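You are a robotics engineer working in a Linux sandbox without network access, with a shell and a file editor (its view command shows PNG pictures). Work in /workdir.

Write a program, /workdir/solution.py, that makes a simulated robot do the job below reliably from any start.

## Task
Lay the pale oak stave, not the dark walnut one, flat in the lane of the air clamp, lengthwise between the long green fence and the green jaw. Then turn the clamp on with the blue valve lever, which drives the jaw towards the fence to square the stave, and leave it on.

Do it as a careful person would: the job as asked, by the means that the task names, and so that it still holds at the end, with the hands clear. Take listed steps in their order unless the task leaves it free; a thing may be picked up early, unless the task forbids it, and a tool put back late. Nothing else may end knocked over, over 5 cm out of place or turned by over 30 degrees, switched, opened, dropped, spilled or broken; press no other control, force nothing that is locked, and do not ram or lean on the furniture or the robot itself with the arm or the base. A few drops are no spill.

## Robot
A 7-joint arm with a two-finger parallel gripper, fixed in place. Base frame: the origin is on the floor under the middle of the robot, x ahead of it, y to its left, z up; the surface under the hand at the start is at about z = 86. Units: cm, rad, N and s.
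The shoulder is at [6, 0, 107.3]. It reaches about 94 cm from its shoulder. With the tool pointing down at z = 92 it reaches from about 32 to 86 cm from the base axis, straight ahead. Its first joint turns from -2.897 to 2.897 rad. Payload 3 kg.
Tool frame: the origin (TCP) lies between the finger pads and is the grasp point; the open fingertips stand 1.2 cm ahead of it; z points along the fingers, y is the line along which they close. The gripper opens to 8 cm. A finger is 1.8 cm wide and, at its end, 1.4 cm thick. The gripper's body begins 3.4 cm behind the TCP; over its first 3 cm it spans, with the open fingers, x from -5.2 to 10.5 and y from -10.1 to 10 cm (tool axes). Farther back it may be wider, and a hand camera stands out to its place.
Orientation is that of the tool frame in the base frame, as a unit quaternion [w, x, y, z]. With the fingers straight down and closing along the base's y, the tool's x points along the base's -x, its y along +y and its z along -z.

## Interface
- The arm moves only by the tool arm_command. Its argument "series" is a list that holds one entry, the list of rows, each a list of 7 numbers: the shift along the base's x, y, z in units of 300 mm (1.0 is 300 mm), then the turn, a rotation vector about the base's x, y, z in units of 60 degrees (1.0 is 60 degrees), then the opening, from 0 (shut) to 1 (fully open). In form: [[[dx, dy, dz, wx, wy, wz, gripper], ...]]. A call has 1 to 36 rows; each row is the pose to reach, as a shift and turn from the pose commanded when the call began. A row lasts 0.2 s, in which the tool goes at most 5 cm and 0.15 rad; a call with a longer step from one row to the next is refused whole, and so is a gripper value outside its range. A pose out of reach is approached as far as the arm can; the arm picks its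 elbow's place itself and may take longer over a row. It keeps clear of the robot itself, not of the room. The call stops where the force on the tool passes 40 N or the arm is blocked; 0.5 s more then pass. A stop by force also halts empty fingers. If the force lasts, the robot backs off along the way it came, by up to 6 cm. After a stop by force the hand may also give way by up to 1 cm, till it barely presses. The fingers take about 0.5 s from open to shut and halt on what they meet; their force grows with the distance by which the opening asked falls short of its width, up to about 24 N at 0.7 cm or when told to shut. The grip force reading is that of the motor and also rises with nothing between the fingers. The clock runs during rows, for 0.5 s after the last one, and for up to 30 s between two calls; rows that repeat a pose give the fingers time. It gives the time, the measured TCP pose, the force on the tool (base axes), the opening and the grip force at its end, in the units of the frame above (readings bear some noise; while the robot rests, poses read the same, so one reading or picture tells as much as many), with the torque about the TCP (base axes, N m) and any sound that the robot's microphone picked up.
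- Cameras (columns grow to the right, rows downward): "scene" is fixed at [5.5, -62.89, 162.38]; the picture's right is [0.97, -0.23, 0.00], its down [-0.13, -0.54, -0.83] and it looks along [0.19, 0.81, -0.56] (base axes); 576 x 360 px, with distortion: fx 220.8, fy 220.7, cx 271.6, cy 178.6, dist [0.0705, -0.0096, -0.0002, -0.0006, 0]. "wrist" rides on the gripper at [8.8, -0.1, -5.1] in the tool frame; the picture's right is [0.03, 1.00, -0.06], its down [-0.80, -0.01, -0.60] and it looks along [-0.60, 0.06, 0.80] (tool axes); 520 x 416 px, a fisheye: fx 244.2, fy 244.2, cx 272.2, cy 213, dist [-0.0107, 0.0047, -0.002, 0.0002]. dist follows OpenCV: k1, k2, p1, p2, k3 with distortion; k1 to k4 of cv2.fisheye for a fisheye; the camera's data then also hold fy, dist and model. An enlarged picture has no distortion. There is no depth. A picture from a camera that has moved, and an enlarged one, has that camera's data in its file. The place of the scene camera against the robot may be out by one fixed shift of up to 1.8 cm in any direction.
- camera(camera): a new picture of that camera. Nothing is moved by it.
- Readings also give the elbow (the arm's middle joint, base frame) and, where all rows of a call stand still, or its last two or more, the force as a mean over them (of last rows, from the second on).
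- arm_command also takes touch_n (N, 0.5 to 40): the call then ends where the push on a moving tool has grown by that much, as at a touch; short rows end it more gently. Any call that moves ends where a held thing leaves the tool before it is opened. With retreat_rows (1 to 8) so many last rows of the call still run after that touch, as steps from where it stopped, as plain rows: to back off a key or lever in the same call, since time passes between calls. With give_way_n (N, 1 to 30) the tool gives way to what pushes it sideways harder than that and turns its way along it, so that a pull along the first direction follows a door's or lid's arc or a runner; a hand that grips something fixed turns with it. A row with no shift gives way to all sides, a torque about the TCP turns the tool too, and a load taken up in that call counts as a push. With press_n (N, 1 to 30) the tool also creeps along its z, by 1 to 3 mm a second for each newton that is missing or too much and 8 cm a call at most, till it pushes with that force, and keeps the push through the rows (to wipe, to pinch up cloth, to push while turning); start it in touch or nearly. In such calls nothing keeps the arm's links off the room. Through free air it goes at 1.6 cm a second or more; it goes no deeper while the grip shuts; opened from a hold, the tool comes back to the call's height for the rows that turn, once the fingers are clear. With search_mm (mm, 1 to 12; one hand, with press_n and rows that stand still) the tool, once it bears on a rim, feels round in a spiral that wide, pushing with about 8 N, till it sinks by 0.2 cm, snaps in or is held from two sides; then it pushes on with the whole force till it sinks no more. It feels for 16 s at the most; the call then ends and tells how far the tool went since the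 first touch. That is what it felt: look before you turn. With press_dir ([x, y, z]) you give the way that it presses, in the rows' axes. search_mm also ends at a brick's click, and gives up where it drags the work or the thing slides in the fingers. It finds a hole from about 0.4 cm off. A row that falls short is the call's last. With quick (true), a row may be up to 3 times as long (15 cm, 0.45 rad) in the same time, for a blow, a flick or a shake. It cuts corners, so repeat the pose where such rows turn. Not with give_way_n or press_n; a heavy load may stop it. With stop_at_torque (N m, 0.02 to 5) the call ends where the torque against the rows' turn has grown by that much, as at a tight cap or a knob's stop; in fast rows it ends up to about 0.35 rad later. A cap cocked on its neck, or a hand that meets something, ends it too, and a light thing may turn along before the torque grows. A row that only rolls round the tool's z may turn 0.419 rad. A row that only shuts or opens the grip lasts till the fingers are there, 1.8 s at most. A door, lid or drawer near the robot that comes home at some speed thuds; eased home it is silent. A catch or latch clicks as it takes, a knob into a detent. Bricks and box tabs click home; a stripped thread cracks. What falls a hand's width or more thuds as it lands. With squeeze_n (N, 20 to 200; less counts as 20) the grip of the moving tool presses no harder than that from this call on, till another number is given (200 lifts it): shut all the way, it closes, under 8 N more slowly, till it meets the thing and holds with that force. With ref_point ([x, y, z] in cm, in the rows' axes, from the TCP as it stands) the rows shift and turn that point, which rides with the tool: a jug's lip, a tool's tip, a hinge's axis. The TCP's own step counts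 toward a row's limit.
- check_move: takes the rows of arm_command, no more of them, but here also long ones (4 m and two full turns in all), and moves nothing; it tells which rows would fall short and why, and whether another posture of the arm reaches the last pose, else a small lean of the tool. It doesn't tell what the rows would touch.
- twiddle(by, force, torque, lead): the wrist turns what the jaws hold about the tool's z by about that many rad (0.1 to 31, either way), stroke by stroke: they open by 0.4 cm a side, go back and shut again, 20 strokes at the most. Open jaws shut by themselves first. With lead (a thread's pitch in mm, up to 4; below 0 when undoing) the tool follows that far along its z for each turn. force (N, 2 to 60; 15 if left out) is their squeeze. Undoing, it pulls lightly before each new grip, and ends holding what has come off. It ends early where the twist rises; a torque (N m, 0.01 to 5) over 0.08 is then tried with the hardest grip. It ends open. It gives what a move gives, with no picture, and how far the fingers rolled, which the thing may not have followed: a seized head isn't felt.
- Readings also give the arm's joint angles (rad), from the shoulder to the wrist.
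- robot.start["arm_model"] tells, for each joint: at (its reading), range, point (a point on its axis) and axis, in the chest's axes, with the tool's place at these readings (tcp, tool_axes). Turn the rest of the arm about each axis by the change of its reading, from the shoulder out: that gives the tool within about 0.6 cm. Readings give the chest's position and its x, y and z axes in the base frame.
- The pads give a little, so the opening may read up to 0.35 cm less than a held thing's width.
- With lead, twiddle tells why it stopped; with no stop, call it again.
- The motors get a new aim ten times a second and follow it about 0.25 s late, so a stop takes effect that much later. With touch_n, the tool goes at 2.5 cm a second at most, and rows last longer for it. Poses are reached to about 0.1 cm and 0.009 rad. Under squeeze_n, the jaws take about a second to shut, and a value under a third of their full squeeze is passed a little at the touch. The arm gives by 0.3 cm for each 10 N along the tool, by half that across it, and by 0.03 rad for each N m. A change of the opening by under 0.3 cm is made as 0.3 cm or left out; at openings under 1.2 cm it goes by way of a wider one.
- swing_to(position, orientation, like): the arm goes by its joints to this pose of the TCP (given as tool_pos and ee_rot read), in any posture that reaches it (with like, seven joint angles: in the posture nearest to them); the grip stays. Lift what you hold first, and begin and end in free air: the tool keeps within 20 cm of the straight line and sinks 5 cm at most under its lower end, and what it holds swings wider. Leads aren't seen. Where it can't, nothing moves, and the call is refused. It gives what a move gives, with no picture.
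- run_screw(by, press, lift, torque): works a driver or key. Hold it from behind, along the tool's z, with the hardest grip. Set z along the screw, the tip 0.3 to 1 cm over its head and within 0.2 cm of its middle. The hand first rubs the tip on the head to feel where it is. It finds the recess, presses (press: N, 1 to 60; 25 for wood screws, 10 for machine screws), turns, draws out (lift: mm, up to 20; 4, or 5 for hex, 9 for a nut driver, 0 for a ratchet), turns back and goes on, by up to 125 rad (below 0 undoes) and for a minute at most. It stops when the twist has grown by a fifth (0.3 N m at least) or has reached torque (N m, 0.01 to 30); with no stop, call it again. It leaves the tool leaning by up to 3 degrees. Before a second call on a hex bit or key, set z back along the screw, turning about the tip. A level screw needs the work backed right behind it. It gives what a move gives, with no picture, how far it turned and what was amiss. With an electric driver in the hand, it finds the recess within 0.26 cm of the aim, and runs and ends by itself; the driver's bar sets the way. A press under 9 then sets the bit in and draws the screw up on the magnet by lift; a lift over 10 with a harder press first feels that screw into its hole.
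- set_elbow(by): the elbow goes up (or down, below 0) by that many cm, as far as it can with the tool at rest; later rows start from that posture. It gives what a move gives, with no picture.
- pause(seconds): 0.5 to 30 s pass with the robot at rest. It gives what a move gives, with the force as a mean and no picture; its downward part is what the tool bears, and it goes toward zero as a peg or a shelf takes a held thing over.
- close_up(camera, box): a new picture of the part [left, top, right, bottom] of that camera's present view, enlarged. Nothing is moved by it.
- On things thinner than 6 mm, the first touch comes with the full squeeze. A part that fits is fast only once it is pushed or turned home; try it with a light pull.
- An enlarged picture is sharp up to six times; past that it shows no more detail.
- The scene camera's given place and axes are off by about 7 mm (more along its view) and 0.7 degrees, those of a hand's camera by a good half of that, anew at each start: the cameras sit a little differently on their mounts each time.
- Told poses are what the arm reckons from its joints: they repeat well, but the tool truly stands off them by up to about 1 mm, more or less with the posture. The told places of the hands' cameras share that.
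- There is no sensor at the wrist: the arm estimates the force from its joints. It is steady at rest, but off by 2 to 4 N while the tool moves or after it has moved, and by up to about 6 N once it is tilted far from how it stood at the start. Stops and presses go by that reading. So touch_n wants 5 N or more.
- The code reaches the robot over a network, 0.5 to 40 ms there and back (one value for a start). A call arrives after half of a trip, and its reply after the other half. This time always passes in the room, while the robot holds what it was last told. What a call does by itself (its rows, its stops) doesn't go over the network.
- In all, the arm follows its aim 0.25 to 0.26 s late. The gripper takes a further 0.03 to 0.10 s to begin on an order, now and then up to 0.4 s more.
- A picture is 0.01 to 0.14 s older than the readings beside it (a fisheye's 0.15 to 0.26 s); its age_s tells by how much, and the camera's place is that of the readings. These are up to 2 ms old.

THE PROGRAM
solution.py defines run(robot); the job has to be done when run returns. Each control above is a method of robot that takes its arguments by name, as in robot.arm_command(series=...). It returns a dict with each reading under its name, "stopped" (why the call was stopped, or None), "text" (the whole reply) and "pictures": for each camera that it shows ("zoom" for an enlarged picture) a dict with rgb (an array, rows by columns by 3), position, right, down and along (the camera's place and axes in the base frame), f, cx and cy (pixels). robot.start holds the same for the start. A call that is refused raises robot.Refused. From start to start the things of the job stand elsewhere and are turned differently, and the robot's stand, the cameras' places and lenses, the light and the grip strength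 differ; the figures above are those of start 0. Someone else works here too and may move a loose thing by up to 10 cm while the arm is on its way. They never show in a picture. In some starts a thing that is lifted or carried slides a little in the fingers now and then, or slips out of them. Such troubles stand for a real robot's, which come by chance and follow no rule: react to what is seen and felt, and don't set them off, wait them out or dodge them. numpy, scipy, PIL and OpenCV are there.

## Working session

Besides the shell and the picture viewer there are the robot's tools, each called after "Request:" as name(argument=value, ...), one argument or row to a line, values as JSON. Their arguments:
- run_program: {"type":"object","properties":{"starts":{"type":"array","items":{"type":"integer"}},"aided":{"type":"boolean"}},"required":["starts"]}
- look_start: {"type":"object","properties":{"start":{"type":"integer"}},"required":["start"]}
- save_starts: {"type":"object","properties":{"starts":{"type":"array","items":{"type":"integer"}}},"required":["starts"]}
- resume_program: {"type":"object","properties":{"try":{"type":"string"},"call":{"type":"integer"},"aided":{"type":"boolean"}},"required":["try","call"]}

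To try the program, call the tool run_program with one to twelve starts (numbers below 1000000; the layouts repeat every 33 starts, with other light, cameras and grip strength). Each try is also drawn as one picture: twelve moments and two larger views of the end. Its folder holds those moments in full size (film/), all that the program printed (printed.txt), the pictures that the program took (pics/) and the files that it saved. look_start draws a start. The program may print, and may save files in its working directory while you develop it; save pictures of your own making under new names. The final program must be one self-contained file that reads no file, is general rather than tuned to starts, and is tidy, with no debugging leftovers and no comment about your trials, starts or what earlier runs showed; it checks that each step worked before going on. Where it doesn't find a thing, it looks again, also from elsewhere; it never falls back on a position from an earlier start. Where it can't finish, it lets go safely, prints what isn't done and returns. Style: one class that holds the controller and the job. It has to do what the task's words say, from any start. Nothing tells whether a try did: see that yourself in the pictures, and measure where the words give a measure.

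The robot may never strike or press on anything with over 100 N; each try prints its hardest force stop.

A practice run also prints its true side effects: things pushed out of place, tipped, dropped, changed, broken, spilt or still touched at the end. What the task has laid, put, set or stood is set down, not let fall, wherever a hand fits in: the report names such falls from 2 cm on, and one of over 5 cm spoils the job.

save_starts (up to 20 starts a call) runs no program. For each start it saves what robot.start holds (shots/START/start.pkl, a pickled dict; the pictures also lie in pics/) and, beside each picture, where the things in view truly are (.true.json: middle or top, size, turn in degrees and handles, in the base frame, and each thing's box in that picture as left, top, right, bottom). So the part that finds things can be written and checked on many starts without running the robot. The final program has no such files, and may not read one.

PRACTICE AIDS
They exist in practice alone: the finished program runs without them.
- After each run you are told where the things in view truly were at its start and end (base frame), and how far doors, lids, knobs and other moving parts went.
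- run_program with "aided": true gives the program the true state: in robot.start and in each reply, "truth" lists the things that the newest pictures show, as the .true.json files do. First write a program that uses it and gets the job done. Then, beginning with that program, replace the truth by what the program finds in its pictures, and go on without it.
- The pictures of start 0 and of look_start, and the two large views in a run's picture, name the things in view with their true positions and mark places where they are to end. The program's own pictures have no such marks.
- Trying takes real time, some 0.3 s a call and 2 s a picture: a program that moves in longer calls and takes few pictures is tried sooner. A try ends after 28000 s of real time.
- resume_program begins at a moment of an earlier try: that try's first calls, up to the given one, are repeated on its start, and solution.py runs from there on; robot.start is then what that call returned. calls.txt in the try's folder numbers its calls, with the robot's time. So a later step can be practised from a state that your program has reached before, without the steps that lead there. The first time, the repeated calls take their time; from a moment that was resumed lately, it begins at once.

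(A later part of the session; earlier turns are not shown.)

Request:
run_program(
  starts=[660022,660023,660024,660025,660026,660027,660028,660029,660030,660031,660032],
)

```text
start 660022: the program ran to its end; ended at 156 s after 78 calls; force stops 0; side effects: none; picture: runs/032_start660022/film.png
truly, at the start (base frame, cm): oak stave middle [72.0, 12.9, 88.1], turned 36.0 degrees; air clamp bed top [72.5, 37.0, 88.6], turned 39.0 degrees; air clamp valve middle [45.8, 53.4, 97.6], turned to 0.0 degrees (shut 0.0, open 90.0)
truly, at the end (base frame, cm): oak stave middle [72.6, 36.9, 90.1], turned 39.0 degrees; air clamp bed top [72.5, 37.0, 88.6], turned 39.0 degrees; air clamp valve middle [39.7, 54.1, 97.6], turned to 90.0 degrees (shut 0.0, open 90.0); air clamp jaw middle [65.7, 45.6, 90.5], slid to 0.0 (shut 0.0, open 11.0)
truly, parts that move: air clamp valve turns from 0 (shut) to 90 (open) degrees: 0 at the start, 0 to 90 on the way, 90 at the end; air clamp jaw slides from 0 (shut) to 110 (open) mm: 0 at the start, 0 to 0 on the way, 0 at the end; stave tenons drawer slides from 0 (shut) to 408 (open) mm: 54.6 at the start, 54.6 to 54.6 on the way, 54.6 at the end
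The stave is not seen where it was; looking again.
The valve lever stands at 89 degrees.
The stave lies in the lane, 0.1 cm along and 0.1 cm across from its middle.
The valve is on, but the jaw has not moved.

start 660023: the program ran to its end; ended at 146 s after 72 calls; force stops 0; side effects: none; picture: runs/032_start660023/film.png
truly, at the start (base frame, cm): oak stave middle [62.0, 24.3, 87.7], turned 47.0 degrees; air clamp bed top [56.8, 49.3, 88.2], turned 48.0 degrees; air clamp valve middle [27.6, 60.9, 97.2], turned to 0.0 degrees (shut 0.0, open 90.0)
truly, at the end (base frame, cm): oak stave middle [56.8, 49.3, 89.7], turned 48.0 degrees; air clamp bed top [56.8, 49.3, 88.2], turned 48.0 degrees; air clamp valve middle [21.4, 60.6, 97.2], turned to 90.0 degrees (shut 0.0, open 90.0); air clamp jaw middle [48.5, 56.6, 90.0], slid to 0.0 (shut 0.0, open 11.0)
truly, parts that move: air clamp valve turns from 0 (shut) to 90 (open) degrees: 0 at the start, 0 to 90 on the way, 90 at the end; air clamp jaw slides from 0 (shut) to 110 (open) mm: 0 at the start, 0 to 0 on the way, 0 at the end
The valve lever stands at 89 degrees.
The stave lies in the lane, 0.1 cm along and 0.1 cm across from its middle.
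The valve is on, but the jaw has not moved.

start 660024: the program ran to its end; ended at 161 s after 82 calls; force stops 0; side effects: none; picture: runs/032_start660024/film.png
truly, at the start (base frame, cm): oak stave middle [62.8, 26.7, 88.0], turned 48.0 degrees; air clamp bed top [62.2, 49.8, 88.5], turned 44.0 degrees; air clamp valve middle [34.1, 63.6, 97.5], turned to 0.0 degrees (shut 0.0, open 90.0)
truly, at the end (base frame, cm): oak stave middle [62.2, 49.9, 90.0], turned 44.0 degrees; air clamp bed top [62.2, 49.8, 88.5], turned 44.0 degrees; air clamp valve middle [27.9, 63.7, 97.5], turned to 90.0 degrees (shut 0.0, open 90.0); air clamp jaw middle [54.6, 57.7, 90.4], slid to 0.0 (shut 0.0, open 11.0)
truly, parts that move: air clamp valve turns from 0 (shut) to 90 (open) degrees: 0 at the start, 0 to 90 on the way, 90 at the end; air clamp jaw slides from 0 (shut) to 110 (open) mm: 0 at the start, 0 to 0 on the way, 0 at the end; stave tenons drawer slides from 0 (shut) to 408 (open) mm: 29.4 at the start, 29.4 to 29.4 on the way, 29.4 at the end
The stave left the fingers; picking it up again.
The valve lever stands at 89 degrees.
The stave lies in the lane, 0.0 cm along and 0.0 cm across from its middle.
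The valve is on, but the jaw has not moved.

start 660025: the program ran to its end; ended at 159 s after 79 calls; force stops 0; side effects: none; picture: runs/032_start660025/film.png
truly, at the start (base frame, cm): oak stave middle [63.1, 21.2, 87.4], turned 41.0 degrees; air clamp bed top [64.6, 43.0, 87.9], turned 39.0 degrees; air clamp valve middle [37.7, 59.1, 96.9], turned to 0.0 degrees (shut 0.0, open 90.0)
truly, at the end (base frame, cm): oak stave middle [64.7, 43.0, 89.4], turned 39.0 degrees; air clamp bed top [64.6, 43.0, 87.9], turned 39.0 degrees; air clamp valve middle [31.5, 59.7, 96.9], turned to 90.0 degrees (shut 0.0, open 90.0); air clamp jaw middle [57.6, 51.5, 89.8], slid to 0.0 (shut 0.0, open 11.0)
truly, parts that move: air clamp valve turns from 0 (shut) to 90 (open) degrees: 0 at the start, 0 to 90 on the way, 90 at the end; air clamp jaw slides from 0 (shut) to 110 (open) mm: 0 at the start, 0 to 0 on the way, 0 at the end; stave tenons drawer slides from 0 (shut) to 408 (open) mm: 69 at the start, 69 to 69 on the way, 69 at the end
The stave is not seen where it was; looking again.
The valve lever stands at 89 degrees.
The stave lies in the lane, 0.1 cm along and 0.0 cm across from its middle.
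The valve is on, but the jaw has not moved.

start 660026: the program ran to its end; ended at 129 s after 60 calls; force stops 0; side effects: none; picture: runs/032_start660026/film.png
truly, at the start (base frame, cm): oak stave middle [69.8, 16.5, 88.2], turned 46.0 degrees; air clamp bed top [65.2, 46.4, 88.7], turned 44.0 degrees; air clamp valve middle [37.2, 60.5, 97.7], turned to 0.0 degrees (shut 0.0, open 90.0)
truly, at the end (base frame, cm): oak stave middle [65.2, 46.5, 90.2], turned 44.0 degrees; air clamp bed top [65.2, 46.4, 88.7], turned 44.0 degrees; air clamp valve middle [31.0, 60.6, 97.7], turned to 90.0 degrees (shut 0.0, open 90.0); air clamp jaw middle [57.6, 54.4, 90.6], slid to 0.0 (shut 0.0, open 11.0)
truly, parts that move: air clamp valve turns from 0 (shut) to 90 (open) degrees: 0 at the start, 0 to 90 on the way, 90 at the end; air clamp jaw slides from 0 (shut) to 110 (open) mm: 0 at the start, 0 to 0 on the way, 0 at the end; stave tenons drawer slides from 0 (shut) to 408 (open) mm: 0 at the start, 0 to 0 on the way, 0 at the end
The valve lever stands at 88 degrees.
The stave lies in the lane, 0.0 cm along and 0.0 cm across from its middle.
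The valve is on, but the jaw has not moved.

start 660027: the program ran to its end; ended at 175 s after 93 calls; force stops 0; side effects: none; picture: runs/032_start660027/film.png
truly, at the start (base frame, cm): oak stave middle [68.0, 18.0, 88.1], turned -157.0 degrees; air clamp bed top [67.6, 42.2, 88.6], turned 39.0 degrees; air clamp valve middle [40.8, 58.5, 97.6], turned to 0.0 degrees (shut 0.0, open 90.0); air clamp jaw middle [60.7, 50.8, 90.4], slid to 0.0 (shut 0.0, open 11.0)
truly, at the end (base frame, cm): oak stave middle [67.7, 42.1, 90.1], turned -141.0 degrees; air clamp bed top [67.6, 42.2, 88.6], turned 39.0 degrees; air clamp valve middle [34.7, 59.2, 97.6], turned to 90.0 degrees (shut 0.0, open 90.0); air clamp jaw middle [60.7, 50.8, 90.4], slid to 0.0 (shut 0.0, open 11.0)
truly, parts that move: air clamp valve turns from 0 (shut) to 90 (open) degrees: 0 at the start, 0 to 90 on the way, 90 at the end; air clamp jaw slides from 0 (shut) to 110 (open) mm: 0 at the start, 0 to 0 on the way, 0 at the end; stave tenons drawer slides from 0 (shut) to 408 (open) mm: 0 at the start, 0 to 0 on the way, 0 at the end
The stave is not seen where it was; looking again.
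The stave left the fingers; picking it up again.
The valve lever stands at 89 degrees.
The stave lies in the lane, 0.0 cm along and 0.1 cm across from its middle.
The valve is on, but the jaw has not moved.

start 660028: the program ran to its end; ended at 131 s after 61 calls; force stops 0; side effects: none; picture: runs/032_start660028/film.png
truly, at the start (base frame, cm): oak stave middle [66.4, 22.1, 87.6], turned 46.0 degrees; air clamp bed top [58.1, 48.4, 88.1], turned 49.0 degrees; air clamp valve middle [28.9, 59.8, 97.1], turned to 0.0 degrees (shut 0.0, open 90.0)
truly, at the end (base frame, cm): oak stave middle [58.2, 48.4, 89.6], turned 49.0 degrees; air clamp bed top [58.1, 48.4, 88.1], turned 49.0 degrees; air clamp valve middle [22.7, 59.4, 97.1], turned to 90.0 degrees (shut 0.0, open 90.0); air clamp jaw middle [49.8, 55.6, 89.9], slid to 0.0 (shut 0.0, open 11.0)
truly, parts that move: air clamp valve turns from 0 (shut) to 90 (open) degrees: 0 at the start, 0 to 90 on the way, 90 at the end; air clamp jaw slides from 0 (shut) to 110 (open) mm: 0 at the start, 0 to 0 on the way, 0 at the end; stave tenons drawer slides from 0 (shut) to 408 (open) mm: 0 at the start, 0 to 0 on the way, 0 at the end
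The valve lever stands at 88 degrees.
The stave lies in the lane, 0.0 cm along and 0.1 cm across from its middle.
The valve is on, but the jaw has not moved.

start 660029: the program ran to its end; ended at 143 s after 70 calls; force stops 0; side effects: none; picture: runs/032_start660029/film.png
truly, at the start (base frame, cm): oak stave middle [64.8, 23.6, 87.6], turned 47.0 degrees; air clamp bed top [62.0, 46.6, 88.2], turned 48.0 degrees; air clamp valve middle [33.1, 58.6, 97.1], turned to 0.0 degrees (shut 0.0, open 90.0)
truly, at the end (base frame, cm): oak stave middle [62.0, 46.5, 89.6], turned 48.0 degrees; air clamp bed top [62.0, 46.6, 88.2], turned 48.0 degrees; air clamp valve middle [26.9, 58.3, 97.1], turned to 90.0 degrees (shut 0.0, open 90.0); air clamp jaw middle [53.9, 54.0, 90.0], slid to 0.0 (shut 0.0, open 11.0)
truly, parts that move: air clamp valve turns from 0 (shut) to 90 (open) degrees: 0 at the start, 0 to 90 on the way, 90 at the end; air clamp jaw slides from 0 (shut) to 110 (open) mm: 0 at the start, 0 to 0 on the way, 0 at the end
The valve lever stands at 89 degrees.
The stave lies in the lane, 0.1 cm along and 0.1 cm across from its middle.
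The valve is on, but the jaw has not moved.

start 660030: the program ran to its end; ended at 136 s after 66 calls; force stops 0; side effects: none; picture: runs/032_start660030/film.png
truly, at the start (base frame, cm): oak stave middle [61.4, -29.3, 88.4], turned 4.0 degrees; air clamp bed top [76.1, -12.2, 88.9], turned 2.0 degrees; air clamp valve middle [64.5, 16.9, 97.9], turned to 0.0 degrees (shut 0.0, open 90.0)
truly, at the end (base frame, cm): oak stave middle [76.1, -12.3, 90.4], turned 2.0 degrees; air clamp bed top [76.1, -12.2, 88.9], turned 2.0 degrees; air clamp valve middle [59.9, 21.1, 97.9], turned to 90.0 degrees (shut 0.0, open 90.0); air clamp jaw middle [75.7, -1.2, 90.8], slid to 0.0 (shut 0.0, open 11.0)
truly, parts that move: air clamp valve turns from 0 (shut) to 90 (open) degrees: 0 at the start, 0 to 90 on the way, 90 at the end; air clamp jaw slides from 0 (shut) to 110 (open) mm: 0 at the start, 0 to 0 on the way, 0 at the end
The stave is not seen where it was; looking again.
The valve lever stands at 87 degrees.
The stave lies in the lane, 0.0 cm along and 0.0 cm across from its middle.
The valve is on, but the jaw has not moved.

start 660031: the program ran to its end; ended at 153 s after 80 calls; force stops 0; side effects: none; picture: runs/032_start660031/film.png
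truly, at the start (base frame, cm): oak stave middle [67.1, 16.5, 86.9], turned 44.0 degrees; air clamp bed top [67.5, 38.7, 87.4], turned 39.0 degrees; air clamp valve middle [40.7, 54.9, 96.4], turned to 0.0 degrees (shut 0.0, open 90.0)
truly, at the end (base frame, cm): oak stave middle [67.6, 38.6, 88.9], turned 39.0 degrees; air clamp bed top [67.5, 38.7, 87.4], turned 39.0 degrees; air clamp valve middle [34.5, 55.5, 96.4], turned to 90.0 degrees (shut 0.0, open 90.0); air clamp jaw middle [60.6, 47.2, 89.2], slid to 0.0 (shut 0.0, open 11.0)
truly, parts that move: air clamp valve turns from 0 (shut) to 90 (open) degrees: 0 at the start, 0 to 90 on the way, 90 at the end; air clamp jaw slides from 0 (shut) to 110 (open) mm: 0 at the start, 0 to 0 on the way, 0 at the end
The stave is not seen where it was; looking again.
The valve lever stands at 90 degrees.
The stave lies in the lane, 0.0 cm along and 0.1 cm across from its middle.
The valve is on, but the jaw has not moved.

start 660032: the program ran to its end; ended at 156 s after 79 calls; force stops 0; side effects: none; picture: runs/032_start660032/film.png
truly, at the start (base frame, cm): oak stave middle [65.1, 18.2, 88.3], turned 38.0 degrees; air clamp bed top [65.0, 39.8, 88.8], turned 41.0 degrees; air clamp valve middle [37.7, 55.3, 97.8], turned to 0.0 degrees (shut 0.0, open 90.0)
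truly, at the end (base frame, cm): oak stave middle [65.0, 39.7, 90.3], turned 41.0 degrees; air clamp bed top [65.0, 39.8, 88.8], turned 41.0 degrees; air clamp valve middle [31.5, 55.8, 97.8], turned to 90.0 degrees (shut 0.0, open 90.0); air clamp jaw middle [57.8, 48.2, 90.7], slid to 0.0 (shut 0.0, open 11.0)
truly, parts that move: air clamp valve turns from 0 (shut) to 90 (open) degrees: 0 at the start, 0 to 90 on the way, 90 at the end; air clamp jaw slides from 0 (shut) to 110 (open) mm: 0 at the start, 0 to 0 on the way, 0 at the end
The stave is not seen where it was; looking again.
The valve lever stands at 89 degrees.
The stave lies in the lane, 0.0 cm along and 0.1 cm across from its middle.
The valve is on, but the jaw has not moved.
```

```bash
cd /workdir && cmp dev/job.py solution.py && cmp solution.py runs/032_start660032/solution.py && echo same; for k in "left the fingers" "not seen where" "met something" "Stopped" "jaw has not moved"; do echo "$k: $(grep -l "$k" runs/03[012]_*/printed.txt | wc -l) tries"; done; grep -nE "open\(|pickle|truth|start [0-9]|debug|TODO" solution.py; python3 - <<'E'
from PIL import Image, ImageDraw
import glob
ds=sorted(glob.glob('runs/03[012]_*'))
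o=Image.new('RGB',(7*240,5*170))
for i,d in enumerate(ds):
    m=Image.open(sorted(glob.glob(d+'/pics/*wrist.png'))[-1]).convert('RGB').crop((110,110,500,386)).resize((240,170))
    ImageDraw.Draw(m).text((3,2),d.split('start')[1],fill=(255,0,0))
    o.paste(m,((i%7)*240,(i//7)*170))
o.save('/tmp/ends.png')
E
```

```text
same
left the fingers: 5 tries
not seen where: 12 tries
met something: 0 tries
Stopped: 0 tries
jaw has not moved: 33 tries
```

View /tmp/ends.png

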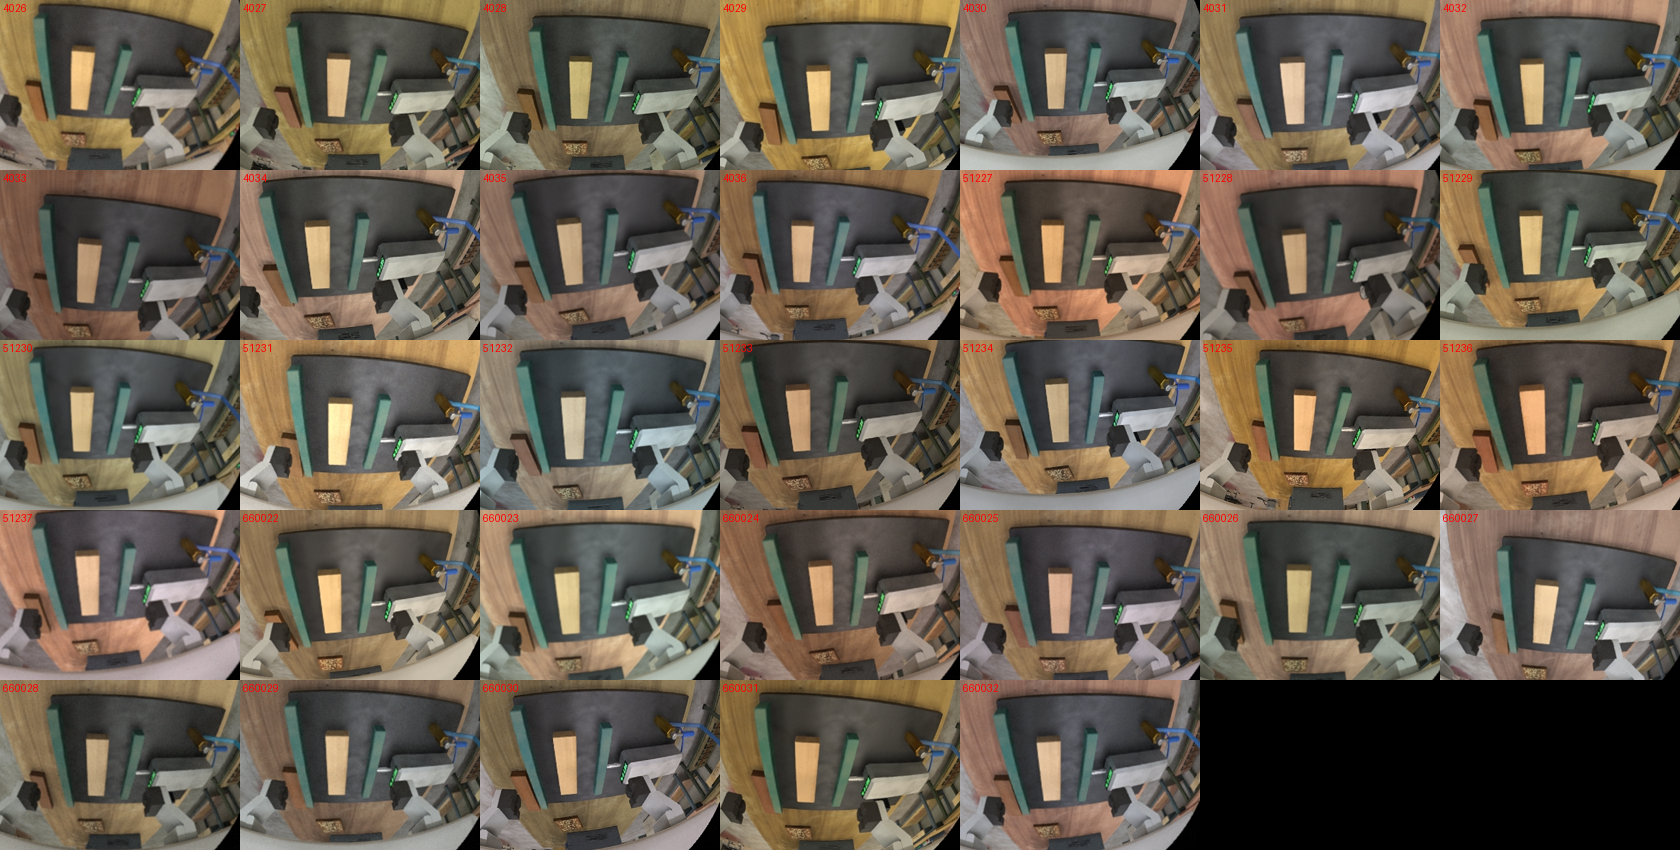

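View /workdir/runs/032_start660027/film.png

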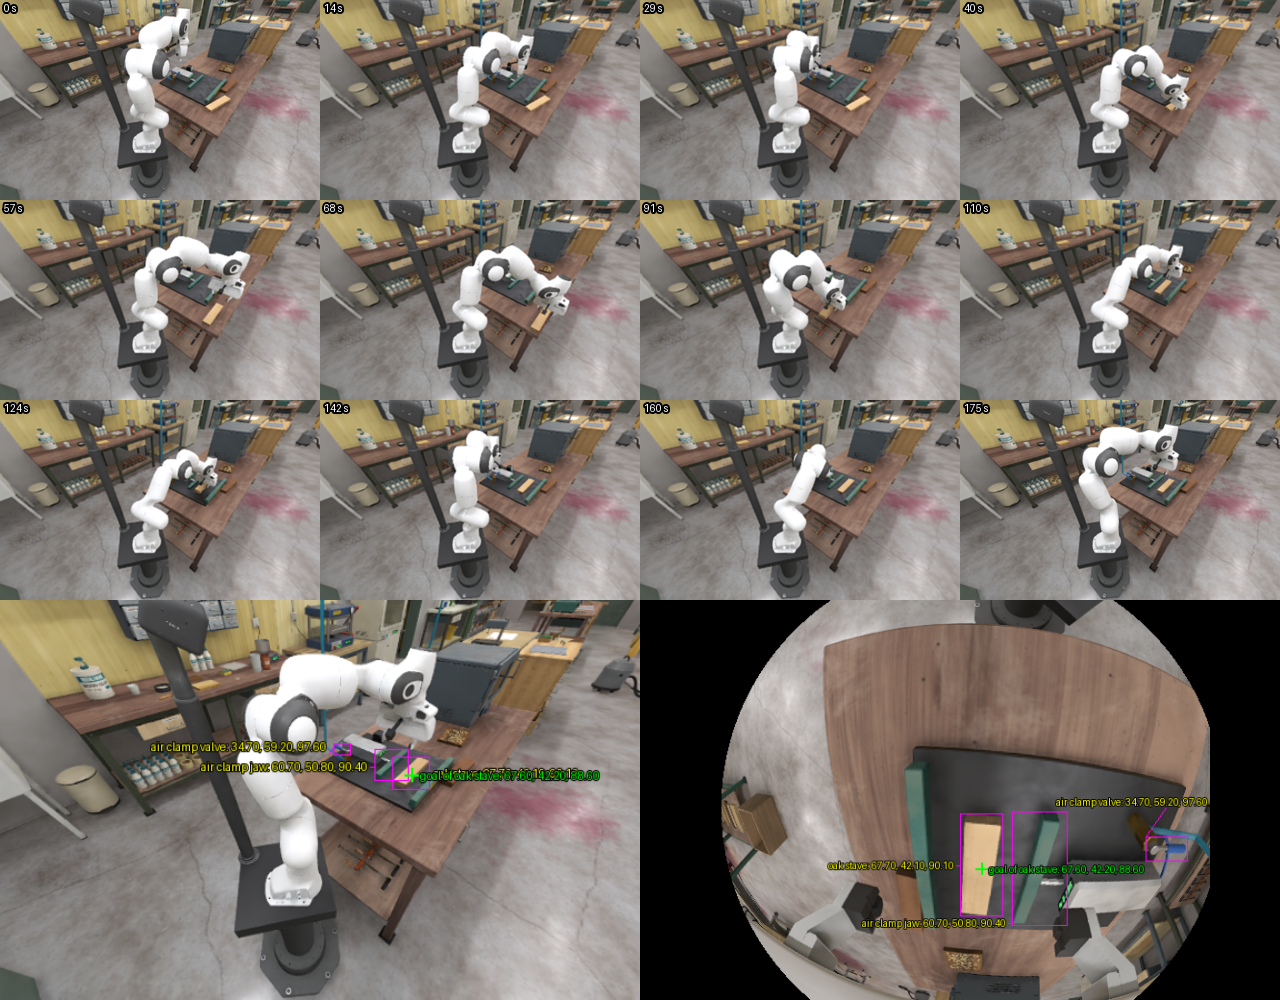

